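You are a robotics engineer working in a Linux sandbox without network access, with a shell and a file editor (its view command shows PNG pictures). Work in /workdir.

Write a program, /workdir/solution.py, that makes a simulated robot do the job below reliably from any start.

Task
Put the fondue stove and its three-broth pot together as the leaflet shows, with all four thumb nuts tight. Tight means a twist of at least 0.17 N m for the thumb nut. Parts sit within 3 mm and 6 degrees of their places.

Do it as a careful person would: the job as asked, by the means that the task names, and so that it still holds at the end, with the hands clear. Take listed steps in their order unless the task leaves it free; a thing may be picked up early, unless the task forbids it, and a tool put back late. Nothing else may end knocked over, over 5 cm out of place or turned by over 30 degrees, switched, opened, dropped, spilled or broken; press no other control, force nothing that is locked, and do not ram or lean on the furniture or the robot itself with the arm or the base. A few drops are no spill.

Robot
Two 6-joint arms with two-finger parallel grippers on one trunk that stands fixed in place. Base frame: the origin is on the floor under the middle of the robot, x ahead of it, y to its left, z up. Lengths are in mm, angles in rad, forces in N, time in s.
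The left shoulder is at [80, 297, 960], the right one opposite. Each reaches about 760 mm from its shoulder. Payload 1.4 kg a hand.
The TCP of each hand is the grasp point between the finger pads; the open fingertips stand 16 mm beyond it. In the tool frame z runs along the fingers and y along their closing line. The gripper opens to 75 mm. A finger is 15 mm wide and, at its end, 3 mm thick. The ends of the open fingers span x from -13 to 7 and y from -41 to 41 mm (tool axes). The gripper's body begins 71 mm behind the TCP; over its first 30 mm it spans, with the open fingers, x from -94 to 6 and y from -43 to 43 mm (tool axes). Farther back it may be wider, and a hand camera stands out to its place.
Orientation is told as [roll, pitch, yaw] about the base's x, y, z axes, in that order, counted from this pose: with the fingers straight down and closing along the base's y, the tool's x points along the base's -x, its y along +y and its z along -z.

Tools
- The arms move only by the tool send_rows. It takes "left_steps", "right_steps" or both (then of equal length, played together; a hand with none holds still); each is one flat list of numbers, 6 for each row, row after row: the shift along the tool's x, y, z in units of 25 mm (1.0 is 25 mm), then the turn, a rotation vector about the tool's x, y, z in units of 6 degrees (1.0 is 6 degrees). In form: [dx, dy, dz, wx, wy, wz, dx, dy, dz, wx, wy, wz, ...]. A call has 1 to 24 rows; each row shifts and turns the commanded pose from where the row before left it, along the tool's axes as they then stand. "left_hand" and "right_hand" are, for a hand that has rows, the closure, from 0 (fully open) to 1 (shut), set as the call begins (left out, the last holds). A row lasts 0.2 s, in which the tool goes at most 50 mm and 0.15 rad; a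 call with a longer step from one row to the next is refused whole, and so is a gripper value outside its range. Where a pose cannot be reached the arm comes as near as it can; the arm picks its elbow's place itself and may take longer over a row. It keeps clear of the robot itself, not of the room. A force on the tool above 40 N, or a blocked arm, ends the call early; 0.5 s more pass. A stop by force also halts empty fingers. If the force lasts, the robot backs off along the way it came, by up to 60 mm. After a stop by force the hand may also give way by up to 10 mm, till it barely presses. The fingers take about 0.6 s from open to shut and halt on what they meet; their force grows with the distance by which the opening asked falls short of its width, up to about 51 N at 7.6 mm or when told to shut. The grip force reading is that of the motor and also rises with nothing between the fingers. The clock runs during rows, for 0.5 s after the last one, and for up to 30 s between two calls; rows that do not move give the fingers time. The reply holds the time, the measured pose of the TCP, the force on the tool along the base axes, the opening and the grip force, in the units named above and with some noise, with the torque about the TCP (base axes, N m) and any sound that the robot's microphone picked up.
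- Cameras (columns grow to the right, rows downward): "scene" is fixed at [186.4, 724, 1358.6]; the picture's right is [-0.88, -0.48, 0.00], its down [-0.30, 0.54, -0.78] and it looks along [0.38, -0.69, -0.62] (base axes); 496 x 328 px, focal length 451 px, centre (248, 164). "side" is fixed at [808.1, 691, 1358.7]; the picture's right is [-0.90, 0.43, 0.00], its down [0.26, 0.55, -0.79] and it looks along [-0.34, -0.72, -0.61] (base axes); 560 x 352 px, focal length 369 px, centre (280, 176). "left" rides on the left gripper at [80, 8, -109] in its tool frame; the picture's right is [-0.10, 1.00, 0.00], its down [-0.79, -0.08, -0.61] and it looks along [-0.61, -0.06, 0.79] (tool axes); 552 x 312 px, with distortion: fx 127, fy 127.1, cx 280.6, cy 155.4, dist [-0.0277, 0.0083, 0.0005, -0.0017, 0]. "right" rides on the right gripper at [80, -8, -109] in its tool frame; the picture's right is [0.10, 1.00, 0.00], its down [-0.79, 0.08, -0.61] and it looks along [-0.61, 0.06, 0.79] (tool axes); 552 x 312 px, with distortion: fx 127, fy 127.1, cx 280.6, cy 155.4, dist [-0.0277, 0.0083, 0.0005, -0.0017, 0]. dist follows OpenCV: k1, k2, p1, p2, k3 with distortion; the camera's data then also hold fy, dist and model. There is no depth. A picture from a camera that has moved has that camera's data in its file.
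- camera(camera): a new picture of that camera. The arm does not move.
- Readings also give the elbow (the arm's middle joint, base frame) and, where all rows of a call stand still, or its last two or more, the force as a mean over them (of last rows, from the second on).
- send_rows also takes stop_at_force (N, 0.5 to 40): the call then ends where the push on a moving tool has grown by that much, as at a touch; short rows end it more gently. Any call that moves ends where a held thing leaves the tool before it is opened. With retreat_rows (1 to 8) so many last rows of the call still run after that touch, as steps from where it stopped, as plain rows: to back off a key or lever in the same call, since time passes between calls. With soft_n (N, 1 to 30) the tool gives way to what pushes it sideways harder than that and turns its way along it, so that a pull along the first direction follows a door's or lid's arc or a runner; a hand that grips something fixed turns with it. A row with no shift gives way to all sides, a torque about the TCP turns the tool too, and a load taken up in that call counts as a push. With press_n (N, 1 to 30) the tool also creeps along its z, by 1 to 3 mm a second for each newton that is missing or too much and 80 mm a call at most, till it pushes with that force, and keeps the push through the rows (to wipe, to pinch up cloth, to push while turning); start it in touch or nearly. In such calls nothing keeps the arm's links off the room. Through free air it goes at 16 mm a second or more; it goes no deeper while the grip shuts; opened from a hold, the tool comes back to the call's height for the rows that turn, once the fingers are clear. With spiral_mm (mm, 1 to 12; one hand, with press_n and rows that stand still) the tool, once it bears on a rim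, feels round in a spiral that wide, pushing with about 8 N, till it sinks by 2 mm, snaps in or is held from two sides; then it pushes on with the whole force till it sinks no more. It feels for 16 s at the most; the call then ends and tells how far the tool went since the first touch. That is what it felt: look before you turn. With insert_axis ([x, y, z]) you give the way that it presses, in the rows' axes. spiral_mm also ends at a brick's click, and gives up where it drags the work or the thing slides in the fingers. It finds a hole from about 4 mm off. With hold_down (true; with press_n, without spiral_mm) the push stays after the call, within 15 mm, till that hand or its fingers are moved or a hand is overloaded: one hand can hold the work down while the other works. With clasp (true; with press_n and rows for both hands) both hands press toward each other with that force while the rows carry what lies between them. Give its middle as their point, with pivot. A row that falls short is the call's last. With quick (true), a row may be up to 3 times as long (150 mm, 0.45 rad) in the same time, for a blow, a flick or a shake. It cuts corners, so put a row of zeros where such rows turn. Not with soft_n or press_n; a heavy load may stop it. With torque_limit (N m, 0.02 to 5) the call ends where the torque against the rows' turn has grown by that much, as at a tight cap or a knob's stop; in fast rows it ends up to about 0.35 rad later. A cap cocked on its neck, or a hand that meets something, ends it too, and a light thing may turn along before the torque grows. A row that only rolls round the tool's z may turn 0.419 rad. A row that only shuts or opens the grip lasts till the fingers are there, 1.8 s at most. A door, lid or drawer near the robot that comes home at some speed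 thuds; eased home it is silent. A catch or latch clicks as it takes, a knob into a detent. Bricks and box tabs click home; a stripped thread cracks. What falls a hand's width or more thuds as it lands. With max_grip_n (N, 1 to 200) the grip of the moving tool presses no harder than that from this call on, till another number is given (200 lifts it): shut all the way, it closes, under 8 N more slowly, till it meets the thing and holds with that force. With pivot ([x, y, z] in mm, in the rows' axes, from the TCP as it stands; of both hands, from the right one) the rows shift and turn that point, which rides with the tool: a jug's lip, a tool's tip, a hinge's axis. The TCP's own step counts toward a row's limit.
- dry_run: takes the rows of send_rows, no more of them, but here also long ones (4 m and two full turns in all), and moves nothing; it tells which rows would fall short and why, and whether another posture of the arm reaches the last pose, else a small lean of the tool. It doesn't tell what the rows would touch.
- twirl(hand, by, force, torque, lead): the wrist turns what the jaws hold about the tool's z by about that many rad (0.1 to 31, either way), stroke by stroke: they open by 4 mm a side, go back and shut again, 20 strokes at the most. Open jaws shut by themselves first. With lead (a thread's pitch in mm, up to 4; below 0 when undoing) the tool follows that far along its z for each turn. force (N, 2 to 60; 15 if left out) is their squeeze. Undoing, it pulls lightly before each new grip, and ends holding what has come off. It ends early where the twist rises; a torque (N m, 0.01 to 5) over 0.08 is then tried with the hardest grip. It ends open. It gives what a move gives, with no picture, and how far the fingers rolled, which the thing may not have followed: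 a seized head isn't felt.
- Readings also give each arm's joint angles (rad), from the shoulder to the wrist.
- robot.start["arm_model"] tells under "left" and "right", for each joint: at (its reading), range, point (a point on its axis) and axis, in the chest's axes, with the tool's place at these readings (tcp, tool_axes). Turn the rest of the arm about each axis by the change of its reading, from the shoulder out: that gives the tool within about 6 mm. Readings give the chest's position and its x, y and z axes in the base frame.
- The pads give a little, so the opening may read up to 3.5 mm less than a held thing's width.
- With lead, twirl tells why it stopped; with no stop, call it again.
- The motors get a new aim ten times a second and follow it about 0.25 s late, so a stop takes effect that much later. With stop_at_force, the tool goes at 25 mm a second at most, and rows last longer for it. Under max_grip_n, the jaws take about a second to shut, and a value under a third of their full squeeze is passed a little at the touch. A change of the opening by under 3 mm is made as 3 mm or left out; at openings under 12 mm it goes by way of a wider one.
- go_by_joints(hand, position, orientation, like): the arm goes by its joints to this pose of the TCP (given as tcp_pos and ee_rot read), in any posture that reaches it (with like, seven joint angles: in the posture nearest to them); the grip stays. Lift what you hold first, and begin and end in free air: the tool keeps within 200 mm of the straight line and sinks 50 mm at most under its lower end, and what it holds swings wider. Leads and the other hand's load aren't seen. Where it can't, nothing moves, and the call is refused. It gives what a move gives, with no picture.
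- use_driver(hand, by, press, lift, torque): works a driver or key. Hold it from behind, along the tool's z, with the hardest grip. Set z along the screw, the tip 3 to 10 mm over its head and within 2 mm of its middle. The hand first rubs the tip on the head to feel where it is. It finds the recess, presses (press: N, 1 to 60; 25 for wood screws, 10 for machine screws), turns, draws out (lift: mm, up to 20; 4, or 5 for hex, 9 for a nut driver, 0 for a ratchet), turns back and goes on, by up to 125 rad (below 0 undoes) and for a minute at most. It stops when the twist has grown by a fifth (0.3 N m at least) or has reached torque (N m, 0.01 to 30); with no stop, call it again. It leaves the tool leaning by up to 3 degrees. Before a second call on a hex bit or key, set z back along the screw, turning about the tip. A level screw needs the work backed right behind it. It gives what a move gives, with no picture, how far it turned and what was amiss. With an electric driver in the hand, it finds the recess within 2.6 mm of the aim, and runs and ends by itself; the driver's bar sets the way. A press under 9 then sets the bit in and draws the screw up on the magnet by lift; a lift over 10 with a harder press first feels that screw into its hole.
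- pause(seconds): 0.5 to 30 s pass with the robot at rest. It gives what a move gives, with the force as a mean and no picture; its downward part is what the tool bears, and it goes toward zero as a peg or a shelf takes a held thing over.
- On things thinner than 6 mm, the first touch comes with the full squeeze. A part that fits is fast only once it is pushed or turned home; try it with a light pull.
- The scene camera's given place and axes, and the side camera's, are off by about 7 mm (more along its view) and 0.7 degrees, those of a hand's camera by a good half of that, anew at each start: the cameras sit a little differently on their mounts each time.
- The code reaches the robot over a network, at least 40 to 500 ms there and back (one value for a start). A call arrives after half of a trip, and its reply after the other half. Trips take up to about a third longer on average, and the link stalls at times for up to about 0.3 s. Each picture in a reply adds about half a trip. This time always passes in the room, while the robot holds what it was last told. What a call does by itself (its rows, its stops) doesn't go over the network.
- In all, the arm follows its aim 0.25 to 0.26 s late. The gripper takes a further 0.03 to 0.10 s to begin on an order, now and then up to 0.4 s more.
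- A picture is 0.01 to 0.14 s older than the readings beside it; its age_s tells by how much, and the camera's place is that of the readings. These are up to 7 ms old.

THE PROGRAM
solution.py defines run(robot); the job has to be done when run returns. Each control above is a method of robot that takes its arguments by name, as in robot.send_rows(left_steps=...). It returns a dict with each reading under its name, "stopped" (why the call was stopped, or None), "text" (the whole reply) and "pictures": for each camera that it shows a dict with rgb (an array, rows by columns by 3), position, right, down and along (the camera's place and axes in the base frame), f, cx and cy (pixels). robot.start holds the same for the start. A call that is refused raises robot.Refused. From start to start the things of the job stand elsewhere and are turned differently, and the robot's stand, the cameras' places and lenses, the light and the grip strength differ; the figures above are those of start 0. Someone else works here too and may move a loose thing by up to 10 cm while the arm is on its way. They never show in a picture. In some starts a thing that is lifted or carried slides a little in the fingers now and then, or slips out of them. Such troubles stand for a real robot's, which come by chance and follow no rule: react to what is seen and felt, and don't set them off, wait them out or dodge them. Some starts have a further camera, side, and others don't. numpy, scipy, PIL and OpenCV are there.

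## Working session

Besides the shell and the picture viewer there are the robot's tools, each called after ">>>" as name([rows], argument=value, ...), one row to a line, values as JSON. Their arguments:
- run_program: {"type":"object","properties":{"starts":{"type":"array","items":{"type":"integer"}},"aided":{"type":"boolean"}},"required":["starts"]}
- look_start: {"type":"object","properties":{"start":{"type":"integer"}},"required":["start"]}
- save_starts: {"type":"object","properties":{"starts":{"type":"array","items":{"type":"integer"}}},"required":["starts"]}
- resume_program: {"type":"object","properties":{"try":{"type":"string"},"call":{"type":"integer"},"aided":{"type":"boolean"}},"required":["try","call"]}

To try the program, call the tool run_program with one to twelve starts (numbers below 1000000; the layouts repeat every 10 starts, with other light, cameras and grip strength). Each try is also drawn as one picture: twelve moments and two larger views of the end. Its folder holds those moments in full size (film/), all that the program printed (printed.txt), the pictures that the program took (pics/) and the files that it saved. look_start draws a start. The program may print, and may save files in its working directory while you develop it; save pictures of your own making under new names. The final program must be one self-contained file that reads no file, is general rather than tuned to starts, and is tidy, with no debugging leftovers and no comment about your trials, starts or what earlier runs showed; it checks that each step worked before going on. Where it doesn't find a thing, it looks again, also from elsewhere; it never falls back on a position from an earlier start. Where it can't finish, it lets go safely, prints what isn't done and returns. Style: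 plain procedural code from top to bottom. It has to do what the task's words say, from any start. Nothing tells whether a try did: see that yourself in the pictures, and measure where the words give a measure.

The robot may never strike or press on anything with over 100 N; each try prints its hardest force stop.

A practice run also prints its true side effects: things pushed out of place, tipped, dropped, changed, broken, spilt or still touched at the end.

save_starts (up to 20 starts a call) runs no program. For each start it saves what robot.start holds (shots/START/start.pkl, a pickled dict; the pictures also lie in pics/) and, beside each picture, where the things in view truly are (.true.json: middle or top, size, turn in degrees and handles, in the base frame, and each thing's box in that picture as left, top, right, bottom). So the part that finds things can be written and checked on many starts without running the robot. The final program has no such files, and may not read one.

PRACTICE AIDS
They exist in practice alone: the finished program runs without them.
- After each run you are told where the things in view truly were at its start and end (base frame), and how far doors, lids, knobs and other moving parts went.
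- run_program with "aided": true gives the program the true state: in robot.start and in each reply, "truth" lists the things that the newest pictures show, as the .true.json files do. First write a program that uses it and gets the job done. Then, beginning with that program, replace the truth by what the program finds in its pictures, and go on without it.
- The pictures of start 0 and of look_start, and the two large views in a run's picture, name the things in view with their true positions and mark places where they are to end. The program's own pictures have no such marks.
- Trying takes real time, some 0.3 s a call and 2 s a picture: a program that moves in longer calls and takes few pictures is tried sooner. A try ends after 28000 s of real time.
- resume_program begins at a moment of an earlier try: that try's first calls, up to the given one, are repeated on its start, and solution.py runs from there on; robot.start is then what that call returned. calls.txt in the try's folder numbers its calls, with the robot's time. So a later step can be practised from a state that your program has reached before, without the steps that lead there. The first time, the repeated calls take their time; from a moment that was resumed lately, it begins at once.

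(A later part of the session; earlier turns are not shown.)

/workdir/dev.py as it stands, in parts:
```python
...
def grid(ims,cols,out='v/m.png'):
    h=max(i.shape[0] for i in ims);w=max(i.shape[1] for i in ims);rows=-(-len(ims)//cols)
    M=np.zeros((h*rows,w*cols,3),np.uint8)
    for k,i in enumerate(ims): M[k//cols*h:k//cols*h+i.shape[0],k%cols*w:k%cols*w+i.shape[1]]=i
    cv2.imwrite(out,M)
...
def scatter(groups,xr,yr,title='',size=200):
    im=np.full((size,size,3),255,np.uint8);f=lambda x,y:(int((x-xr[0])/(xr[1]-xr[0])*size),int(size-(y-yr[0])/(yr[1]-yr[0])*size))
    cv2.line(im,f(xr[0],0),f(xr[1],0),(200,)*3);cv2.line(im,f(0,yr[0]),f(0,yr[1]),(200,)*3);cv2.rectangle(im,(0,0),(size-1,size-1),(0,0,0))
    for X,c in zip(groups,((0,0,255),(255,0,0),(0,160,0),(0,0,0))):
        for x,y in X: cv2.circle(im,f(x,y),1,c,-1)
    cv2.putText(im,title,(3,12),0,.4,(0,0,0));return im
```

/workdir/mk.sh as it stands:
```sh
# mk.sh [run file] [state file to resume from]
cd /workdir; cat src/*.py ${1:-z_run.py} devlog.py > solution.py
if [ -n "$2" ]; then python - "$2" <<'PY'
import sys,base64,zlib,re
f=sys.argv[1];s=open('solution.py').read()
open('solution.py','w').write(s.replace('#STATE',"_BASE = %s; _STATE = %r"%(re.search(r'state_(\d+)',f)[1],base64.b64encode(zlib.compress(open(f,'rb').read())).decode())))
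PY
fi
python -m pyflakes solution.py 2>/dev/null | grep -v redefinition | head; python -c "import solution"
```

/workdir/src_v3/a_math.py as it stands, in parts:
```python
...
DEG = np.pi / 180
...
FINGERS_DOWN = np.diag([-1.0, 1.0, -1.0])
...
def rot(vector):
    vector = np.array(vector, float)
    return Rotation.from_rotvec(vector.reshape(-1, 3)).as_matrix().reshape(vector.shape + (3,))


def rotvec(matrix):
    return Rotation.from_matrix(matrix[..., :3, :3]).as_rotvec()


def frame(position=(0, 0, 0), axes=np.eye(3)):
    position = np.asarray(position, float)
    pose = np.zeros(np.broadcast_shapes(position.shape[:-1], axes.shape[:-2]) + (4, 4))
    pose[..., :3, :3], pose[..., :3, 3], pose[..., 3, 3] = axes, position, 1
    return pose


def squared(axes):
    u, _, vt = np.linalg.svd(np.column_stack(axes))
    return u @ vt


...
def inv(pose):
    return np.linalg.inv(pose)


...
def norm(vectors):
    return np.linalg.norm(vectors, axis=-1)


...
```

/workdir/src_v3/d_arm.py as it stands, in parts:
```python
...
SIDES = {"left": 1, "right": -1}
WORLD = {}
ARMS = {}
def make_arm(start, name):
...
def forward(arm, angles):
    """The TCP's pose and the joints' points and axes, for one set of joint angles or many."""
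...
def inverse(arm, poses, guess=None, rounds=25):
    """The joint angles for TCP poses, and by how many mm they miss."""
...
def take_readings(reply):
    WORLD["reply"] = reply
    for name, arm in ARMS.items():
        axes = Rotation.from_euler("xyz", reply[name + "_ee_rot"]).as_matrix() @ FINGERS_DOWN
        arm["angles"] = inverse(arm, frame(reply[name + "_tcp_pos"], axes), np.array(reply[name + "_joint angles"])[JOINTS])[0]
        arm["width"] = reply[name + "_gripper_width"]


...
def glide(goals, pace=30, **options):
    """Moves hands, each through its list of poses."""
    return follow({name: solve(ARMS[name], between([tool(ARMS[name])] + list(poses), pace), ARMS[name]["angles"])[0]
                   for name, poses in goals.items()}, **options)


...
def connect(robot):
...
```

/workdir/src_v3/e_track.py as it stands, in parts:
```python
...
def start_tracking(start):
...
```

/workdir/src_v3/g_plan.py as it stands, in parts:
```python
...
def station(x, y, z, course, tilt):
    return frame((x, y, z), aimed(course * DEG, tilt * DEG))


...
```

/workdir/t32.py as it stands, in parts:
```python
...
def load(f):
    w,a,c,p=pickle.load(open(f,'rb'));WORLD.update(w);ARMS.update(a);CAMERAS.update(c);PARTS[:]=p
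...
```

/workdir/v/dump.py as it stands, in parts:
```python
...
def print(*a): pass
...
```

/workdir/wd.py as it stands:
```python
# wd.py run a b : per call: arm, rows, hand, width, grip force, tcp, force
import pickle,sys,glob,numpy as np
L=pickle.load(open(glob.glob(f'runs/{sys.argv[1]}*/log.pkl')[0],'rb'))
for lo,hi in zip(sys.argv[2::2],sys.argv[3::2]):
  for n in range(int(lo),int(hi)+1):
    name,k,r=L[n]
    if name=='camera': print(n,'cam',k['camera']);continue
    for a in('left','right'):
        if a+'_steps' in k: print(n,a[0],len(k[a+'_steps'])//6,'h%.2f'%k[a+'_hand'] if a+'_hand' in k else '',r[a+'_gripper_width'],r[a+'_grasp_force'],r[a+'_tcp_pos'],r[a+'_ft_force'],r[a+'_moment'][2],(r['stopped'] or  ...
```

>>> run_program(starts=[26,29], aided=true)

```text
start 26: the program ran to its end; ended at 372 s after 228 calls; force stops 0; side effects: none; picture: runs/017_start26/film.png
truly, at the start (base frame, mm): steel drip dish middle [577.0, 315.0, 750.0], turned 117.0 degrees; black burner cup middle [347.0, -124.0, 754.0], turned -80.0 degrees; blue fuel tin middle [325.0, -11.0, 759.0], turned -124.0 degrees; brass flame cover middle [423.0, 300.0, 749.0], turned 11.0 degrees; snuffer lid middle [309.0, 161.0, 751.0], turned -79.0 degrees; wooden leg middle [372.0, 201.0, 780.0], turned 23.0 degrees; wooden leg middle [429.0, 228.0, 780.0], turned -112.0 degrees; wooden leg middle [376.0, 83.0, 780.0], turned 104.0 degrees; wooden leg middle [373.0, 147.0, 780.0], turned 142.0 degrees; black support ring middle [598.0, 145.0, 745.0], turned -88.0 degrees; red enamel pot middle [583.0, -242.0, 785.0], turned -3.0 degrees; three-way divider middle [305.0, -435.0, 788.0], turned 104.0 degrees; splash guard middle [362.0, -246.0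, 751.0], turned -90.0 degrees; thumb nut middle [303.0, 356.0, 746.0], turned -45.0 degrees; thumb nut middle [388.0, 367.0, 746.0], turned 45.0 degrees; thumb nut middle [455.0, 178.0, 746.0], turned 86.0 degrees
truly, at the end (base frame, mm): steel drip dish middle [500.0, -51.0, 762.0], turned 46.0 degrees; black burner cup middle [500.0, -51.0, 770.0], turned -110.0 degrees; blue fuel tin middle [499.0, -51.0, 779.0], turned -154.0 degrees; brass flame cover middle [423.0, 300.0, 749.0], turned 11.0 degrees; snuffer lid middle [309.0, 161.0, 751.0], turned -79.0 degrees; wooden leg middle [372.0, 201.0, 780.0], turned 23.0 degrees; wooden leg middle [429.0, 228.0, 780.0], turned -112.0 degrees; wooden leg middle [569.0, 17.0, 798.0], turned 36.0 degrees; wooden leg middle [434.0, -117.0, 798.0], turned 87.0 degrees; black support ring middle [598.0, 145.0, 745.0], turned -88.0 degrees; red enamel pot middle [583.0, -242.0, 785.0], turned -3.0 degrees; three-way divider middle [305.0, -435.0, 788.0], turned 104.0 degrees; splash guard middle [362.0, -246.0, 751.0], turned -90.0 degrees; thumb nut middle [303.0, 356.0, 746.0], turned -45.0 degrees; thumb nut middle [388.0, 367.0, 746.0], turned 45.0 degrees; thumb nut middle [455.0, 178.0, 746.0], turned 86.0 degrees
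Not done: cover, snuffer, leg, leg, ring, nut, nut, nut, nut, pot, divider, guard
DEV calls 229 pics 61 real 456 cpu 111

start 29: the program ran to its end; ended at 989 s after 559 calls; force stops 0; side effects: none; picture: runs/017_start29/film.png
truly, at the start (base frame, mm): steel drip dish middle [515.0, 261.0, 750.0], turned -164.0 degrees; black burner cup middle [307.0, -159.0, 754.0], turned -10.0 degrees; blue fuel tin middle [342.0, -75.0, 759.0], turned -82.0 degrees; brass flame cover middle [293.0, 15.0, 749.0], turned 154.0 degrees; snuffer lid middle [338.0, 107.0, 751.0], turned -111.0 degrees; wooden leg middle [345.0, 232.0, 780.0], turned -97.0 degrees; wooden leg middle [656.0, 265.0, 780.0], turned -107.0 degrees; wooden leg middle [678.0, 219.0, 780.0], turned -113.0 degrees; wooden leg middle [280.0, 321.0, 780.0], turned 148.0 degrees; black support ring middle [536.0, 98.0, 745.0], turned -97.0 degrees; red enamel pot middle [612.0, -405.0, 785.0], turned -85.0 degrees; three-way divider middle [355.0, -451.0, 788.0], turned -107.0 degrees; splash guard middle [337.0, -289.0, 751.0], turned -88.0 degrees; thumb nut middle [403.0, 133.0, 746.0], turned -153.0 degrees; thumb nut middle [338.0, 299.0, 746.0], turned 158.0 degrees; thumb nut middle [400.0, 41.0, 746.0], turned 27.0 degrees
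truly, at the end (base frame, mm): steel drip dish middle [501.0, -99.0, 762.0], turned -157.0 degrees; black burner cup middle [501.0, -99.0, 770.0], turned 64.0 degrees; blue fuel tin middle [501.0, -99.0, 779.0], turned -173.0 degrees; brass flame cover middle [293.0, 15.0, 749.0], turned 154.0 degrees; snuffer lid middle [338.0, 107.0, 751.0], turned -111.0 degrees; wooden leg middle [568.0, -33.0, 798.0], turned -139.0 degrees; wooden leg middle [656.0, 265.0, 780.0], turned -107.0 degrees; wooden leg middle [678.0, 219.0, 780.0], turned -113.0 degrees; wooden leg middle [433.0, -167.0, 798.0], turned 16.0 degrees; black support ring middle [536.0, 98.0, 745.0], turned -97.0 degrees; red enamel pot middle [612.0, -405.0, 785.0], turned -85.0 degrees; three-way divider middle [355.0, -451.0, 788.0], turned -107.0 degrees; splash guard middle [337.0, -289.0, 751.0], turned -88.0 degrees; thumb nut middle [403.0, 133.0, 746.0], turned -153.0 degrees; thumb nut middle [338.0, 299.0, 746.0], turned 158.0 degrees; thumb nut middle [400.0, 41.0, 746.0], turned 27.0 degrees
Trouble with the cup: stopped in row 2 (right hand): the arm was blocked (hand on something outside); the commanded pose is now the measured one
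Trouble with the cup: the cup doesn't sit in its place
Trouble with the cup: the grip on the cup is not right
Trouble with the cup: the cup doesn't go into its seat
Not done: cover, snuffer, leg, leg, ring, nut, nut, nut, nut, pot, divider, guard
DEV calls 560 pics 121 real 1147 cpu 150
```

```bash
cd /workdir; grep -h "fit\|SYNC\|PRESS\|probe\|spiral\|left \|TROUBLE\|above" runs/017_start26/notes.txt | cut -c1-150; echo; grep -h "fit\|SYNC\|PRESS\|probe\|spiral\|left \|TROUBLE\|above" runs/017_start29/notes.txt | cut -c1-150 | head -50
```

```text
1 SYNC 0.8s [0.1 0.2 0.] [-1.3, -0.1, -0.2] [-0.3, 0.4, 0.5] None
2 SYNC 0.7s [0. 0. 0.] [0.4, -0.5, 0.1] [0.2, 0.1, -0.8] None
17 fit dish [499.3 -48.] left cost 4.1 tilt 25 
34   above dish 0.68/197 [0.2 -0.2 2.5 0.6 0.1 -0.7]
42 PRESS 0.7s [0. -0.2 0.1] [-3.2, 3.2, 3.3] [-2.9, 2.0, 3.0] None 
43 SYNC 0.8s [0.8 -0.9 2.6] [-2.9, 2.0, 3.0] [-5.0, 2.0, -1.1] None
44  probe dish 0.69/196 [0.1 -2.8 -3. 0.2 0.7 -0.9]
46 SYNC 0.8s [0.3 -2.5 2.8] [-5.2, -1.0, 0.8] [-4.5, 1.3, 0.0] None
47  spiral dish 0.71/198 [0.8 -0. -1.2 -3.2 1.8 -1.7] base 0.70/202 [498.7 -48.9 0.4]
60   above dish 0.69/200 [0.2 -0.2 3.7 0.1 -0.2 -0.3]
69 PRESS 0.8s [0.1 0. 0.3] [-5.2, 4.2, 5.9] [-5.3, 4.6, 4.4] None 
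70 SYNC 0.8s [-0.1 -0.3 2.1] [-5.3, 4.6, 4.4] [-4.7, 3.8, 1.4] None
71  probe dish 0.71/200 [1.8 -0.9 -2.5 0. -1.7 3.6]
73 SYNC 0.8s [-0.7 -1.2 1.3] [-1.5, -0.6, 2.8] [0.6, -0.4, 1.2] None
74  spiral dish 0.69/174 [0.2 0.2 -4.1 -1.1 0.5 3.8] base 0.65/209 [498.7 -48.7 0.7]
79  left dish 0.72/179 [-0.2 -0.4 1.2 0.6 0. 3.7] base 0.64/230 [498.1 -48.6 0.3]
79 fit cup [498.1 -49.5] right cost 3.6 tilt 20 
101   above cup 0.80/33 [-2.5 -2. 0.4 0.4 0.4 -0.]
103 PRESS 0.8s [0.1 0. 0.] [-4.8, -1.4, 0.3] [-3.6, -1.9, -0.8] None 
104 SYNC 0.7s [0.7 1.4 1.6] [-3.6, -1.9, -0.8] [-3.2, -2.1, -0.6] None
105  probe cup 0.78/30 [5. 1.6 4.6 1. -0.6 -0.]
107 SYNC 0.8s [-0.4 1.6 1.3] [-3.8, 0.0, 0.4] [-3.3, -1.3, 0.3] None
108  spiral cup 0.86/23 [1.7 0.7 -5.2 2.1 0.6 0.7] base 0.79/225 [499.1 -51.6 0.3]
113  left cup 0.46/26 [1. -0.5 -0.6 -0.1 0.2 0.9] base 0.84/259 [498.4 -50.7 0.5]
113 fit tin [499. -51.4] right cost 2.5 tilt 30 
129   above tin 0.84/81 [-0.2 -0.2 3.2 -0.2 0.1 0.]
137 PRESS 0.7s [-0.1 -0.2 -0.4] [-4.5, -1.5, -0.1] [-2.6, -0.7, 0.5] None 
138 SYNC 0.8s [-1. 1.9 0.6] [-2.6, -0.7, 0.5] [-0.6, 0.4, -0.2] None
139  probe tin 0.78/62 [0.9 3.1 -8.8 -0.3 0.9 -0.1]
147  left tin 0.88/57 [-1.6 0.7 0.7 -0.1 0.3 -0.] base 0.86/262 [497.4 -50.7 0.2]
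147 fit leg [564.2 16.5] left cost 1.0 tilt 45 
171   above leg 0.97/59 [-2.3 0.5 0.6 0.7 0.6 -0.3]
173 PRESS 0.8s [0. 0. -1.3] [-3.9, 1.7, -0.2] [-3.8, 1.8, -1.6] None 
174 SYNC 0.7s [1.3 -1. 2.9] [-3.8, 1.8, -1.6] [-4.0, 2.3, 0.1] None
175  probe leg 0.93/60 [6. -1.6 4.3 0.2 -0.2 -0.4]
176 STOP stopped in row 2 (left hand): it sank and bears again, or is held from two sides; the commanded pose is now the measured one
177 SYNC 0.8s [0. 0.7 0.] [-3.4, 1.8, 3.3] [2.1, -1.1, 2.5] None
178  spiral leg 0.99/59 [0.9 0.2 -28.3 1. 1.5 -0.4] base 0.82/197 [496.6 -49.3 -0.1]
188  left leg 0.97/90 [1.8 -0. 0.6 -0.4 -0.6 -0.6] base 0.79/144 [496.2 -49.1 -0.]
188 fit leg [429.2 -116.] right cost 0.8 tilt 35 
209   above leg 0.95/48 [0.3 -0.7 3.6 -0.4 0.4 -0.]
213 PRESS 0.8s [0.1 0.4 0.9] [-1.0, -0.3, 10.0] [-3.0, -1.2, 2.4] None 
214 SYNC 0.7s [0.6 -0.6 0.6] [-3.0, -1.2, 2.4] [-0.6, -0.5, 0.1] None
215  probe leg 0.96/49 [2. 1.3 2.5 -0.4 0.2 0.3]
217 SYNC 0.7s [0.3 -0.8 -0.1] [-0.8, -1.8, 2.2] [2.4, 1.5, 0.4] None
218  spiral leg 0.92/50 [-2.3 -0.6 -55. -0.3 1.3 0.3] base 0.86/186 [496.6 -51.7 -0.2]
224  left leg 0.95/72 [-0.2 0.5 0.3 0.3 -0.3 -0.1] base 0.88/177 [496.4 -51.4 -0.2]

1 SYNC 0.8s [0. 0.1 0.] [0.1, -0.3, 0.5] [0.5, -0.6, 0.7] None
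2 SYNC 1.0s [0. 0. 0.] [-0.7, 0.9, -0.2] [-1.0, 0.7, 0.2] None
17 fit dish [507.3 -102.7] left cost 4.4 tilt 45 
32   above dish 0.86/97 [0. -0.4 3.9 0.1 -0. -0.1]
41 PRESS 0.9s [0.1 -0.1 0.4] [-7.1, 6.2, 7.7] [-6.2, 4.4, 5.5] None 
42 SYNC 0.9s [0.6 0.2 0.9] [-6.2, 4.4, 5.5] [-0.4, -0.2, 3.0] None
43  probe dish 0.83/90 [1.5 -0.9 -4.9 0.2 0.5 -0.2]
49  left dish 0.66/159 [1.1 -0.7 0.5 -0.6 0. -0.4] base 0.77/235 [505.6 -102.3 -0.4]
49 fit cup [506.4 -102.7] right cost 3.6 tilt 15 
77   above cup 0.80/38 [-4.4 -1.4 0.5 -0.1 0.9 -0.1]
82 PRESS 0.9s [-0.2 0.3 -0.3] [-1.2, -0.4, 0.5] [-2.5, -0.7, 0.4] None 
83 SYNC 1.0s [-0.2 0.5 0.3] [-2.5, -0.7, 0.4] [-0.1, -0.5, -1.1] None
84  probe cup 0.97/43 [-4. -4.1 0.8 -3.2 4.3 3.6]
86 SYNC 0.9s [-1.3 1. 0.6] [-7.0, -2.0, 3.9] [2.9, 1.4, 3.0] None
87  spiral cup 0.99/35 [-2.7 -1.7 -2.3 -2.5 6.2 3.4] base 0.77/245 [505.5 -104.2 -0.6]
93   above cup 0.61/40 [1.6 1.4 2.1 0.2 -0.1 -0.1]
97 PRESS 0.9s [0.2 -0.1 0.1] [0.4, -0.8, 4.3] [-0.1, 0.4, 5.1] None 
98 SYNC 0.9s [0.8 1. 1.5] [-0.1, 0.4, 5.1] [-4.7, -2.4, 0.1] None
99  probe cup 0.51/37 [4.6 1.9 2.7 0.1 -0.5 -0.]
101 SYNC 0.9s [0.1 1.7 0.9] [-1.3, 0.9, 2.4] [-4.2, -1.4, -0.5] None
102  spiral cup 0.62/28 [-3.2 -3.2 -1. 2.9 -0.9 0.1] base 0.79/216 [505.5 -105.2 -0.7]
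111   above cup 0.56/38 [0.1 -1.6 4.4 -0.1 0. -0.5]
119 PRESS 0.9s [0.1 -0.3 0.4] [-2.9, -0.6, 7.2] [1.9, 1.8, 6.6] None 
120 SYNC 1.0s [-0.2 1. 0.6] [1.9, 1.8, 6.6] [-4.3, -1.8, -0.4] None
121  probe cup 0.91/24 [-2.1 -1.1 -3.6 -1. 1.8 -0.3]
123 SYNC 1.0s [-0.5 1.4 1.] [0.0, 2.3, 5.5] [-3.9, -2.5, 0.2] None
124  spiral cup 0.92/29 [-3.2 -0.7 -1.9 -0.5 3.5 -0.6] base 0.76/243 [505.3 -104.7 -0.7]
134   above cup 0.79/46 [-0.2 1.5 3.8 -0.1 -0.8 0.3]
137 PRESS 0.9s [0.3 0.2 0.9] [-3.3, -2.5, 11.9] [-2.0, -2.7, 6.5] None 
138 SYNC 1.0s [1.3 0.1 1.6] [-2.0, -2.7, 6.5] [-3.6, -1.7, -1.2] None
139  probe cup 0.59/42 [5.1 3.5 5.1 -6.8 12.9 -0.1]
141 SYNC 1.0s [0.2 0.1 0.3] [5.1, 1.4, 2.9] [-3.2, -1.9, -0.6] None
142  spiral cup 0.54/42 [3.7 -0.6 4.3 -6. 10.6 0.2] base 0.82/238 [505.5 -104.7 -0.7]
151   above cup 0.72/34 [1.3 -1.1 2.4 -0.2 0.2 -0.2]
154 PRESS 0.9s [0.3 -0.3 0.2] [-4.3, -1.3, 4.1] [-3.3, -0.3, 2.9] None 
155 SYNC 0.9s [1.5 1.4 1.4] [-3.3, -0.3, 2.9] [-2.3, -1.5, -0.4] None
156  probe cup 0.76/37 [4.3 0.6 3.7 0.6 -1.1 -0.3]
158 SYNC 0.9s [-0.5 1.8 0.4] [0.7, 3.4, 2.5] [0.0, 0.5, -1.1] None
159  spiral cup 0.92/29 [-3.6 -5.1 5.2 7.1 -6.2 4.8] base 0.76/217 [506.1 -105.6 -0.6]
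172   above cup 0.53/44 [2.2 1.9 3.5 -0.3 1.2 0.2]
175 PRESS 0.9s [0.5 0.4 1.2] [-4.9, -4.0, 19.6] [-5.7, -3.7, 10.9] None 
176 SYNC 1.0s [0.2 -0.1 1.8] [-5.7, -3.7, 10.9] [1.0, 0.3, 5.1] None
177  probe cup 0.54/41 [4.4 2.2 5.8 -0.5 0.8 0.4]
179 SYNC 0.9s [-1. 0.5 0.1] [-1.7, -0.2, 1.5] [2.7, 1.1, 2.5] None
180  spiral cup 0.46/39 [5.2 0.4 7.2 -0.4 2.1 0.3] base 0.80/220 [506. -106. -0.7]
191   above cup 0.68/60 [-3.5 -2.1 4.2 -0.3 1.6 0.1]
193 SYNC 0.9s [-0.2 -0.3 0.5] [-3.4, -2.2, 6.5] [-7.4, -4.4, 3.3] None
193 TROUBLE stopped in row 2 (right hand): the arm was blocked (hand on something outside); the commanded pose is now the measured one 
201 PRESS 0.9s [-0.2 -0.1 0.8] [-2.5, 1.7, 16.9] [0.2, 1.9, 9.1] None 
202 SYNC 0.9s [0.4 0.6 0.2] [0.2, 1.9, 9.1] [0.2, 1.1, 4.7] None
```

```bash
cd /workdir
python wd.py 017_start26 158 176 92 105;echo; python wd.py 017_start29 64 84
```

```text
158 l 4  20.9 50.8 [372.5, 74.8, 834.6] [0.3, -0.3, -2.3] 0.0 
159 cam left
160 l 13  20.5 50.8 [565.1, 12.7, 944.4] [-3.7, 3.8, -1.9] 0.04 
161 cam left
162 l 3  20.5 51.2 [564.3, 13.8, 929.7] [1.4, -0.9, 1.1] 0.04 
163 l 2  20.5 51.0 [565.8, 14.8, 933.0] [4.1, -2.3, 0.2] -0.06 
164 cam left
165 l 2  20.5 50.7 [568.8, 14.8, 935.7] [-5.0, 2.2, -0.9] -0.04 
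166 l 2  20.5 50.7 [568.4, 15.7, 932.4] [-2.8, 2.0, -0.3] -0.03 
167 l 2  20.5 50.8 [568.2, 13.2, 931.2] [-2.8, 3.5, -0.3] -0.04 
168 l 2  20.5 51.1 [568.2, 16.0, 931.3] [3.8, -3.2, -0.2] -0.03 
169 l 2  20.5 50.8 [568.0, 13.2, 931.9] [-3.1, 2.6, -0.3] -0.07 
170 l 2  20.5 50.6 [569.8, 15.4, 932.2] [-4.9, 1.8, -0.5] -0.01 
171 l 2  20.5 50.2 [566.9, 14.5, 929.7] [3.9, -1.9, -0.6] -0.02 
172 l 2  20.5 51.1 [571.6, 13.9, 931.5] [-3.9, 1.7, -0.2] -0.03 
173 l 1  20.5 50.8 [571.6, 13.9, 930.2] [-3.8, 1.8, -1.6] -0.03 
175 cam left
176 l 2  20.5 51.2 [569.8, 11.8, 901.1] [-3.4, 1.8, 3.3] 0.01 (left hand): it sank and bears again, or is
92 r 14  57.0 51.0 [500.6, -43.2, 807.6] [0.5, -0.1, 0.7] 0.05 
93 cam right
94 r 3  57.0 51.5 [499.6, -49.2, 795.2] [3.6, 2.1, -1.6] -0.04 
95 cam right
96 r 2  57.0 50.7 [502.5, -47.6, 796.4] [-3.5, -1.0, 0.4] -0.02 
97 r 2  57.0 51.3 [499.0, -48.1, 790.7] [-2.5, -0.9, -1.0] -0.03 
98 r 2  57.0 50.8 [502.0, -48.4, 796.5] [3.2, 1.7, -1.6] -0.02 
99 r 2  57.0 51.3 [498.0, -48.9, 792.7] [-2.8, -1.5, -0.8] -0.02 
100 r 2  57.0 50.2 [503.2, -46.7, 797.3] [-2.3, -1.5, -0.6] -0.03 
101 r 2  57.0 51.2 [498.4, -50.5, 791.9] [2.5, 1.5, -0.6] 0.01 
102 r 2  57.0 50.7 [503.2, -48.5, 794.5] [-4.8, -1.4, 0.3] 0.0 
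103 r 1  57.0 50.7 [503.3, -48.5, 794.5] [-3.6, -1.9, -0.8] -0.03 
105 cam right

64 cam right
65 r 20  56.8 54.5 [502.3, -98.1, 806.0] [-0.3, 0.3, -0.1] 0.01 
66 cam right
67 r 3  56.8 54.0 [498.6, -99.7, 792.4] [0.3, 2.3, 0.4] 0.01 
68 r 2  56.8 54.3 [498.2, -100.6, 791.2] [1.3, 1.0, -0.6] -0.03 
69 r 2  56.8 54.3 [503.1, -98.7, 795.4] [-3.9, -2.5, -0.5] -0.02 
70 cam right
71 r 2  56.8 54.3 [498.8, -99.6, 792.1] [0.9, 0.0, -0.2] -0.04 
72 r 2  56.8 54.0 [502.2, -99.1, 791.7] [-5.1, -1.4, 0.1] -0.02 
73 r 2  56.8 54.1 [496.0, -102.2, 788.2] [4.0, 2.0, -1.6] -0.05 
74 r 2  56.8 54.1 [501.7, -100.5, 791.7] [-2.4, -0.8, -0.5] 0.02 
75 r 2  56.8 54.0 [499.2, -100.0, 790.2] [0.9, -0.8, 0.5] -0.03 
76 r 2  56.8 53.9 [502.7, -99.4, 792.3] [1.5, 1.0, -0.1] 0.01 
77 r 2  56.8 54.2 [495.9, -101.7, 788.2] [1.4, 2.0, -1.3] -0.01 
78 r 2  56.8 54.1 [503.1, -98.7, 788.5] [-3.7, -1.6, -0.5] -0.04 
79 r 2  56.8 54.4 [499.5, -100.8, 786.0] [4.1, 2.1, -0.9] -0.04 
80 r 2  56.8 54.3 [501.6, -101.0, 785.4] [-4.0, -1.4, 0.5] -0.01 
81 r 2  56.8 54.5 [501.2, -101.4, 784.5] [-1.2, -0.4, 0.5] -0.02 
82 r 1  56.8 53.9 [501.0, -101.1, 784.2] [-2.5, -0.7, 0.4] -0.03 
84 cam right
```

```bash
cd /workdir; export OMP_NUM_THREADS=1; cat > t34.py <<'E'
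# commanded vs measured joints in a run with exact resyncs: series(run) -> {arm: list of dict}
exec(open('dev.py').read())
def series(run):
    L=pickle.load(open(glob.glob(f'runs/{run}*/log.pkl')[0],'rb'));st=L[0][2];out={a:[] for a in SIDES};WORLD.clear()
    for a in SIDES: ARMS[a]=make_arm(st,a)
    take_readings(st);told={a:None for a in SIDES};t=0
    mount={a:inv(forward(ARMS[a],ARMS[a]['angles'])[0])@frame(st['pictures'][a]['position'],squared([st['pictures'][a][k] for k in('right','down','along')])) for a in SIDES}
    for n,(name,k,r) in enumerate(L[1:],1):
        if name=='camera':
            a=k['camera'];p=r['pictures'][a];P=frame(p['position'],squared([p['right'],p['down'],p['along']]))@inv(mount[a])
            if told[a] is not None: q=inverse(ARMS[a],P,ARMS[a]['angles'])[0];out[a].append(dict(n=n,kind='cam',q=q,c=inverse(ARMS[a],told[a],q)[0],t=t,rows=0))
            continue
        take_readings(r);t=r['t']
        for a in SIDES:
            kind='idle';rows=0
            if name=='go_by_joints' and k['hand']==a: told[a]=frame(k['position'],Rotation.from_euler('xyz',k['orientation']).as_matrix()@FINGERS_DOWN);kind='sync'
            elif a+'_steps' in k:
                kind='rows';R=np.reshape(k[a+'_steps'],(-1,6));rows=len(R)
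                for row in R:
                    if told[a] is not None: told[a]=told[a]@frame(row[:3]*25,rot(row[3:]*6*DEG))
                if r['stopped'] or 'press_n' in k or 'out of reach' in r['text']: told[a]=None
            if told[a] is not None: out[a].append(dict(n=n,kind=kind,rows=rows,t=t,q=ARMS[a]['angles'].copy(),c=inverse(ARMS[a],told[a],ARMS[a]['angles'])[0],F=r[a+'_ft_force'],w=r[a+'_gripper_width']))
    return out
if __name__=='__main__':
    S=series(sys.argv[1])[sys.argv[2]];lo,hi=map(int,sys.argv[3:5])
    for p,s in zip(S,S[1:]):
        if lo<=s['n']<=hi: print(s['n'],s['kind'],s['rows'],'%.1f'%s['t'],'dc',' '.join('%5.2f'%x for x in (s['c']-p['c'])[:3]/DEG),'| dq',' '.join('%5.2f'%x for x in (s['q']-p['q'])/DEG),'| lag',' '.join('%5.2f'%x for x in (s['c']-s['q'])/DEG))
E
python t34.py 017_start29 right 55 81
```

```text
55 rows 4 118.0 dc  1.41  4.19  1.62 | dq  1.40  3.60  2.40 -6.53 -0.25  1.55 | lag  0.08  0.23 -0.08 -0.09 -0.33  0.66
56 rows 2 119.1 dc -0.28  0.17 -0.54 | dq -0.32  0.31 -0.60  0.85  0.17 -0.16 | lag  0.12  0.10 -0.03  0.21  0.40  0.06
57 rows 2 120.2 dc  0.17  0.01 -0.01 | dq  0.23  0.01 -0.08 -0.20 -0.15  0.17 | lag  0.06  0.10  0.04 -0.55 -0.32  0.60
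58 cam 0 120.2 dc  0.00 -0.00  0.00 | dq  0.25  0.05 -0.12 -0.16  0.30  0.21 | lag -0.19  0.04  0.17 -0.39 -0.61  0.39
59 rows 4 122.4 dc  0.31  3.78  1.44 | dq -0.13  3.48  1.81 -5.28 -0.34 -0.11 | lag  0.25  0.34 -0.20 -0.24 -0.25 -0.07
60 rows 2 123.5 dc  0.00  0.09 -0.28 | dq -0.06  0.44 -0.50  0.24  0.06 -0.15 | lag  0.31 -0.01  0.02  0.18  0.56  0.29
61 rows 1 125.2 dc -0.00 -0.00 -0.00 | dq  0.31  0.06 -0.20  0.34  0.30  0.09 | lag  0.00 -0.07  0.22 -0.16  0.27  0.19
62 cam 0 125.2 dc  0.00  0.00  0.00 | dq  0.27  0.07 -0.08 -0.21  0.30  0.25 | lag -0.27 -0.13  0.30  0.05 -0.03 -0.05
63 rows 4 127.4 dc  0.39 -5.93 -2.65 | dq -0.14 -5.59 -2.62  8.34  0.04 -0.32 | lag  0.26 -0.47  0.28  0.20  0.41  0.42
64 cam 0 127.4 dc  0.00  0.00 -0.00 | dq  0.23  0.07 -0.15  0.09  0.30  0.17 | lag  0.03 -0.54  0.43  0.11  0.11  0.25
65 rows 20 133.0 dc -5.95 34.28 -57.15 | dq -5.94 33.68 -57.44 12.74 11.87 64.66 | lag  0.03  0.06  0.73 -1.21  0.18  0.75
66 cam 0 133.0 dc  0.00 -0.00  0.00 | dq  0.01 -0.02 -0.06 -0.13  0.10 -0.03 | lag  0.02  0.08  0.79 -1.08  0.08  0.77
67 rows 3 135.1 dc -0.21  0.28  2.43 | dq -0.11  0.19  3.00 -3.01 -0.31  0.54 | lag -0.08  0.16  0.22 -0.78 -0.48  0.56
68 rows 2 136.2 dc  0.00  0.05 -0.37 | dq -0.07  0.04  0.20 -0.13 -0.01 -0.07 | lag -0.01  0.17 -0.35  0.34 -0.06 -0.20
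69 rows 2 137.3 dc  0.00  0.00 -0.57 | dq -0.01  0.19 -1.30  0.41  0.11  0.01 | lag -0.00 -0.01  0.38 -0.07  0.15 -0.21
70 cam 0 137.3 dc  0.00 -0.00  0.00 | dq  0.01  0.00 -0.06  0.08  0.07 -0.06 | lag -0.02 -0.02  0.44 -0.15  0.09 -0.15
71 rows 2 139.0 dc  0.02  0.09  0.66 | dq  0.05 -0.04  0.86 -0.14 -0.25 -0.01 | lag -0.05  0.11  0.24  0.01 -0.37 -0.18
72 rows 2 140.1 dc -0.13  0.35 -0.64 | dq -0.11  0.59 -0.98  0.16  0.04  0.01 | lag -0.08 -0.12  0.59 -0.15 -0.41 -0.20
73 rows 2 141.2 dc -0.02 -0.60  0.84 | dq -0.06 -0.19  1.11  0.24 -0.12 -0.03 | lag -0.03 -0.53  0.32 -0.39 -0.29 -0.17
74 rows 2 142.3 dc  0.00  0.62 -1.18 | dq -0.09  0.18 -1.11  0.01  0.04  0.04 | lag  0.06 -0.09  0.24 -0.40 -0.32 -0.21
75 rows 2 143.5 dc  0.18  0.00  0.57 | dq  0.19 -0.08  0.48 -0.12  0.03  0.01 | lag  0.06 -0.01  0.33 -0.28 -0.35 -0.22
76 rows 2 144.7 dc -0.14  0.01 -0.45 | dq -0.17  0.14 -0.72  0.08 -0.18 -0.04 | lag  0.08 -0.14  0.61 -0.36 -0.18 -0.18
77 rows 2 145.8 dc  0.00 -0.53  0.85 | dq  0.13 -0.37  1.61 -0.27  0.09 -0.01 | lag -0.05 -0.29 -0.15 -0.09 -0.27 -0.17
78 rows 2 146.9 dc -0.07  1.34 -1.54 | dq -0.06  1.09 -2.06  0.23 -0.09 -0.04 | lag -0.05 -0.04  0.37 -0.32 -0.18 -0.12
79 rows 2 148.1 dc -0.03 -0.59  0.98 | dq -0.04 -0.47  1.47 -0.72  0.05  0.07 | lag -0.04 -0.16 -0.13  0.40 -0.23 -0.19
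80 rows 2 149.2 dc -0.00  0.77 -0.51 | dq -0.17  0.49 -0.79  0.31 -0.11  0.01 | lag  0.12  0.12  0.15  0.09 -0.12 -0.20
81 rows 2 150.3 dc -0.00  0.32 -0.17 | dq -0.02  0.07  0.08 -0.03  0.01 -0.02 | lag  0.14  0.37 -0.10  0.13 -0.12 -0.18
```

```bash
cd /workdir
cat > x3.py <<'E'
def run(robot):
    connect(robot); start_tracking(robot.start)
    arm = ARMS["right"]; name = "right"; dice = np.random.default_rng(1); out = []
    def sync(pose):
        e = Rotation.from_matrix(pose[:3, :3] @ FINGERS_DOWN.T).as_euler("xyz")
        take_readings(robot.go_by_joints(hand=name, position=[float(x) for x in pose[:3, 3]], orientation=[float(x) for x in e], like=WORLD["reply"][name + "_joint angles"])); arm["told"] = pose
    def rows(c0, c1, n, rest):
        R = []
        for c in list(np.linspace(c0, c1, n + 1)[1:]) + [c1] * rest:
            P = forward(arm, c)[0]; s = inv(arm["told"]) @ P; arm["told"] = P
            R += [float(x) for x in np.r_[s[:3, 3] / 25, rotvec(s) / (6 * DEG)]]
        take_readings(robot.send_rows(right_steps=R))
    for k, P in enumerate((station(490, -120, 930, 20, 20), station(660, -120, 900, 15, 50))):
        glide({name: [P]}); c0 = arm["angles"].copy(); c = c0.copy(); sync(forward(arm, c)[0])
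        for method in ("r1", "r6", "j"):
            for i in range(36):
                new = c.copy(); new[:3] += -0.3 * (c - c0)[:3] + dice.normal(size=3) * dice.choice([0.15, 0.4, 0.8]) * DEG
                if method == "j": sync(forward(arm, new)[0])
                else: rows(c, new, int(method[1]), 1)
                c = new; q = arm["angles"].copy(); q2 = None
                if i % 6 == 5: take_readings(robot.pause(seconds=1.5)); q2 = arm["angles"].copy()
                out.append(dict(k=k, method=method, c=c, q=q, q2=q2, t=WORLD["reply"]["t"], raw=WORLD["reply"][name + "_joint angles"], J=norm(np.cross(forward(arm, c)[2], forward(arm, c)[0][:3, 3] - forward(arm, c)[1]))))
    _pickle.dump(out, open("id.pkl", "wb"))
E
bash mk.sh x3.py
```

```text
(no output)
```

>>> run_program(starts=[29,38,34], aided=true)

```text
start 29: the program ran to its end; ended at 390 s after 256 calls; force stops 0; side effects: none; picture: runs/018_start29/film.png
truly, at the start (base frame, mm): steel drip dish middle [515.0, 261.0, 750.0], turned -164.0 degrees; black burner cup middle [307.0, -159.0, 754.0], turned -10.0 degrees; blue fuel tin middle [342.0, -75.0, 759.0], turned -82.0 degrees; brass flame cover middle [293.0, 15.0, 749.0], turned 154.0 degrees; snuffer lid middle [338.0, 107.0, 751.0], turned -111.0 degrees; wooden leg middle [345.0, 232.0, 780.0], turned -97.0 degrees; wooden leg middle [656.0, 265.0, 780.0], turned -107.0 degrees; wooden leg middle [678.0, 219.0, 780.0], turned -113.0 degrees; wooden leg middle [280.0, 321.0, 780.0], turned 148.0 degrees; black support ring middle [536.0, 98.0, 745.0], turned -97.0 degrees; red enamel pot middle [612.0, -405.0, 785.0], turned -85.0 degrees; three-way divider middle [355.0, -451.0, 788.0], turned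 -107.0 degrees; splash guard middle [337.0, -289.0, 751.0], turned -88.0 degrees; thumb nut middle [403.0, 133.0, 746.0], turned -153.0 degrees; thumb nut middle [338.0, 299.0, 746.0], turned 158.0 degrees; thumb nut middle [400.0, 41.0, 746.0], turned 27.0 degrees
truly, at the end (base frame, mm): steel drip dish middle [515.0, 261.0, 750.0], turned -164.0 degrees; black burner cup middle [307.0, -159.0, 754.0], turned -10.0 degrees; blue fuel tin middle [342.0, -75.0, 759.0], turned -82.0 degrees; brass flame cover middle [293.0, 15.0, 749.0], turned 154.0 degrees; snuffer lid middle [338.0, 107.0, 751.0], turned -111.0 degrees; wooden leg middle [345.0, 232.0, 780.0], turned -97.0 degrees; wooden leg middle [656.0, 265.0, 780.0], turned -107.0 degrees; wooden leg middle [678.0, 219.0, 780.0], turned -113.0 degrees; wooden leg middle [280.0, 321.0, 780.0], turned 148.0 degrees; black support ring middle [536.0, 98.0, 745.0], turned -97.0 degrees; red enamel pot middle [612.0, -405.0, 785.0], turned -85.0 degrees; three-way divider middle [355.0, -451.0, 788.0], turned -107.0 degrees; splash guard middle [337.0, -289.0, 751.0], turned -88.0 degrees; thumb nut middle [403.0, 133.0, 746.0], turned -153.0 degrees; thumb nut middle [338.0, 299.0, 746.0], turned 158.0 degrees; thumb nut middle [400.0, 41.0, 746.0], turned 27.0 degrees
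DEV calls 257 pics 0 real 172 cpu 1

start 38: the program ran to its end; ended at 347 s after 256 calls; force stops 0; side effects: none; picture: runs/018_start38/film.png
truly, at the start (base frame, mm): steel drip dish middle [787.0, 295.0, 750.0], turned 12.0 degrees; black burner cup middle [428.0, -116.0, 754.0], turned 69.0 degrees; blue fuel tin middle [437.0, -22.0, 759.0], turned 110.0 degrees; brass flame cover middle [431.0, 62.0, 749.0], turned -90.0 degrees; snuffer lid middle [483.0, 282.0, 751.0], turned -47.0 degrees; wooden leg middle [555.0, 271.0, 780.0], turned -43.0 degrees; wooden leg middle [416.0, 304.0, 780.0], turned -163.0 degrees; wooden leg middle [664.0, 292.0, 780.0], turned -82.0 degrees; wooden leg middle [417.0, 189.0, 780.0], turned 123.0 degrees; black support ring middle [708.0, 136.0, 745.0], turned 178.0 degrees; red enamel pot middle [705.0, -261.0, 785.0], turned -89.0 degrees; three-way divider middle [500.0, -401.0, 788.0], turned -62.0 degrees; splash guard middle [471.0, -245.0, 751.0], turned -90.0 degrees; thumb nut middle [512.0, 109.0, 746.0], turned -42.0 degrees; thumb nut middle [606.0, 299.0, 746.0], turned 69.0 degrees; thumb nut middle [411.0, 122.0, 746.0], turned 95.0 degrees
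truly, at the end (base frame, mm): steel drip dish middle [787.0, 295.0, 750.0], turned 12.0 degrees; black burner cup middle [428.0, -116.0, 754.0], turned 69.0 degrees; blue fuel tin middle [437.0, -22.0, 759.0], turned 110.0 degrees; brass flame cover middle [431.0, 62.0, 749.0], turned -90.0 degrees; snuffer lid middle [483.0, 282.0, 751.0], turned -47.0 degrees; wooden leg middle [555.0, 271.0, 780.0], turned -43.0 degrees; wooden leg middle [416.0, 304.0, 780.0], turned -163.0 degrees; wooden leg middle [664.0, 292.0, 780.0], turned -82.0 degrees; wooden leg middle [417.0, 189.0, 780.0], turned 123.0 degrees; black support ring middle [708.0, 136.0, 745.0], turned 178.0 degrees; red enamel pot middle [705.0, -261.0, 785.0], turned -89.0 degrees; three-way divider middle [500.0, -401.0, 788.0], turned -62.0 degrees; splash guard middle [471.0, -245.0, 751.0], turned -90.0 degrees; thumb nut middle [512.0, 109.0, 746.0], turned -42.0 degrees; thumb nut middle [606.0, 299.0, 746.0], turned 69.0 degrees; thumb nut middle [411.0, 122.0, 746.0], turned 95.0 degrees
DEV calls 257 pics 0 real 156 cpu 1

start 34: the program ran to its end; ended at 349 s after 256 calls; force stops 0; side effects: none; picture: runs/018_start34/film.png
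truly, at the start (base frame, mm): steel drip dish middle [709.0, 278.0, 750.0], turned -140.0 degrees; black burner cup middle [446.0, -154.0, 754.0], turned 151.0 degrees; blue fuel tin middle [418.0, -66.0, 759.0], turned -93.0 degrees; brass flame cover middle [417.0, 43.0, 749.0], turned 143.0 degrees; snuffer lid middle [507.0, 316.0, 751.0], turned -3.0 degrees; wooden leg middle [509.0, 64.0, 780.0], turned 66.0 degrees; wooden leg middle [518.0, 115.0, 780.0], turned -93.0 degrees; wooden leg middle [403.0, 246.0, 780.0], turned -168.0 degrees; wooden leg middle [447.0, 313.0, 780.0], turned -31.0 degrees; black support ring middle [678.0, 98.0, 745.0], turned -81.0 degrees; red enamel pot middle [666.0, -356.0, 785.0], turned 96.0 degrees; three-way divider middle [468.0, -453.0, 788.0], turned 88.0 degrees; splash guard middle [497.0, -296.0, 751.0], turned -89.0 degrees; thumb nut middle [400.0, 332.0, 746.0], turned 149.0 degrees; thumb nut middle [384.0, 149.0, 746.0], turned -81.0 degrees; thumb nut middle [531.0, 165.0, 746.0], turned -5.0 degrees
truly, at the end (base frame, mm): steel drip dish middle [709.0, 278.0, 750.0], turned -140.0 degrees; black burner cup middle [446.0, -154.0, 754.0], turned 151.0 degrees; blue fuel tin middle [418.0, -66.0, 759.0], turned -93.0 degrees; brass flame cover middle [417.0, 43.0, 749.0], turned 143.0 degrees; snuffer lid middle [507.0, 316.0, 751.0], turned -3.0 degrees; wooden leg middle [509.0, 64.0, 780.0], turned 66.0 degrees; wooden leg middle [518.0, 115.0, 780.0], turned -93.0 degrees; wooden leg middle [403.0, 246.0, 780.0], turned -168.0 degrees; wooden leg middle [447.0, 313.0, 780.0], turned -31.0 degrees; black support ring middle [678.0, 98.0, 745.0], turned -81.0 degrees; red enamel pot middle [666.0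, -356.0, 785.0], turned 96.0 degrees; three-way divider middle [468.0, -453.0, 788.0], turned 88.0 degrees; splash guard middle [497.0, -296.0, 751.0], turned -89.0 degrees; thumb nut middle [400.0, 332.0, 746.0], turned 149.0 degrees; thumb nut middle [384.0, 149.0, 746.0], turned -81.0 degrees; thumb nut middle [531.0, 165.0, 746.0], turned -5.0 degrees
DEV calls 257 pics 0 real 156 cpu 1
```

```bash
cd /workdir; export OMP_NUM_THREADS=1; cat > t35.py <<'E'
exec(open('dev.py').read())
ims=[]
for s in (29,38,34):
    D=pickle.load(open(f'runs/018_start{s}/id.pkl','rb'))
    for k in (0,1):
        for j in range(3):
            G=[];txt=[]
            for m in ('r1','r6','j'):
                R=[(p,d) for p,d in zip(D,D[1:]) if d['k']==k==p['k'] and d['method']==m]
                x=np.array([(d['c']-(p['q'] if p['q2'] is None else p['q2']))[j] for p,d in R])/DEG;y=np.array([(d['c']-d['q'])[j] for p,d in R])/DEG
                G.append(np.c_[x,y])
                best=min(((np.std(y-np.clip(x-s0,-f,f)),f,s0) for f in np.arange(0,.6,.02) for s0 in [np.median(y)]))
                txt.append(f"{m} f{best[1]:.2f} e{best[0]:.2f}")
            cr=[(d['q2']-d['q'])[j]/DEG for d in D if d['k']==k and d['q2'] is not None]
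            print(s,k,j,'lever %.1f mm/deg'%(D[k*108]['J'][j]*DEG),' | '.join(txt),'creep %.2f'%np.std(cr))
            ims.append(scatter(G,(-2,2),(-1,1),f'{s} {k} j{j}',170))
grid(ims,6)
E
python t35.py
```

```text
29 0 0 lever 8.2 mm/deg r1 f0.08 e0.07 | r6 f0.02 e0.07 | j f0.08 e0.06 creep 0.02
29 0 1 lever 7.8 mm/deg r1 f0.34 e0.10 | r6 f0.30 e0.14 | j f0.26 e0.13 creep 0.06
29 0 2 lever 6.7 mm/deg r1 f0.02 e0.22 | r6 f0.04 e0.38 | j f0.06 e0.24 creep 0.12
29 1 0 lever 10.9 mm/deg r1 f0.04 e0.05 | r6 f0.04 e0.08 | j f0.04 e0.06 creep 0.03
29 1 1 lever 10.6 mm/deg r1 f0.34 e0.12 | r6 f0.42 e0.15 | j f0.36 e0.12 creep 0.08
29 1 2 lever 8.1 mm/deg r1 f0.10 e0.29 | r6 f0.12 e0.39 | j f0.02 e0.32 creep 0.32
38 0 0 lever 8.2 mm/deg r1 f0.08 e0.06 | r6 f0.06 e0.07 | j f0.10 e0.06 creep 0.02
38 0 1 lever 7.8 mm/deg r1 f0.30 e0.15 | r6 f0.32 e0.18 | j f0.30 e0.13 creep 0.07
38 0 2 lever 6.7 mm/deg r1 f0.20 e0.30 | r6 f0.06 e0.40 | j f0.00 e0.22 creep 0.14
38 1 0 lever 10.9 mm/deg r1 f0.04 e0.07 | r6 f0.06 e0.08 | j f0.06 e0.07 creep 0.04
38 1 1 lever 10.6 mm/deg r1 f0.44 e0.15 | r6 f0.38 e0.16 | j f0.30 e0.10 creep 0.04
38 1 2 lever 8.1 mm/deg r1 f0.08 e0.37 | r6 f0.06 e0.35 | j f0.08 e0.26 creep 0.11
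34 0 0 lever 8.1 mm/deg r1 f0.06 e0.12 | r6 f0.06 e0.09 | j f0.06 e0.07 creep 0.02
34 0 1 lever 7.8 mm/deg r1 f0.40 e0.13 | r6 f0.40 e0.17 | j f0.36 e0.15 creep 0.06
34 0 2 lever 6.7 mm/deg r1 f0.02 e0.27 | r6 f0.02 e0.29 | j f0.00 e0.29 creep 0.11
34 1 0 lever 10.9 mm/deg r1 f0.04 e0.07 | r6 f0.02 e0.06 | j f0.06 e0.06 creep 0.04
34 1 1 lever 10.6 mm/deg r1 f0.36 e0.13 | r6 f0.32 e0.17 | j f0.38 e0.13 creep 0.08
34 1 2 lever 8.1 mm/deg r1 f0.16 e0.29 | r6 f0.02 e0.36 | j f0.00 e0.31 creep 0.15
```

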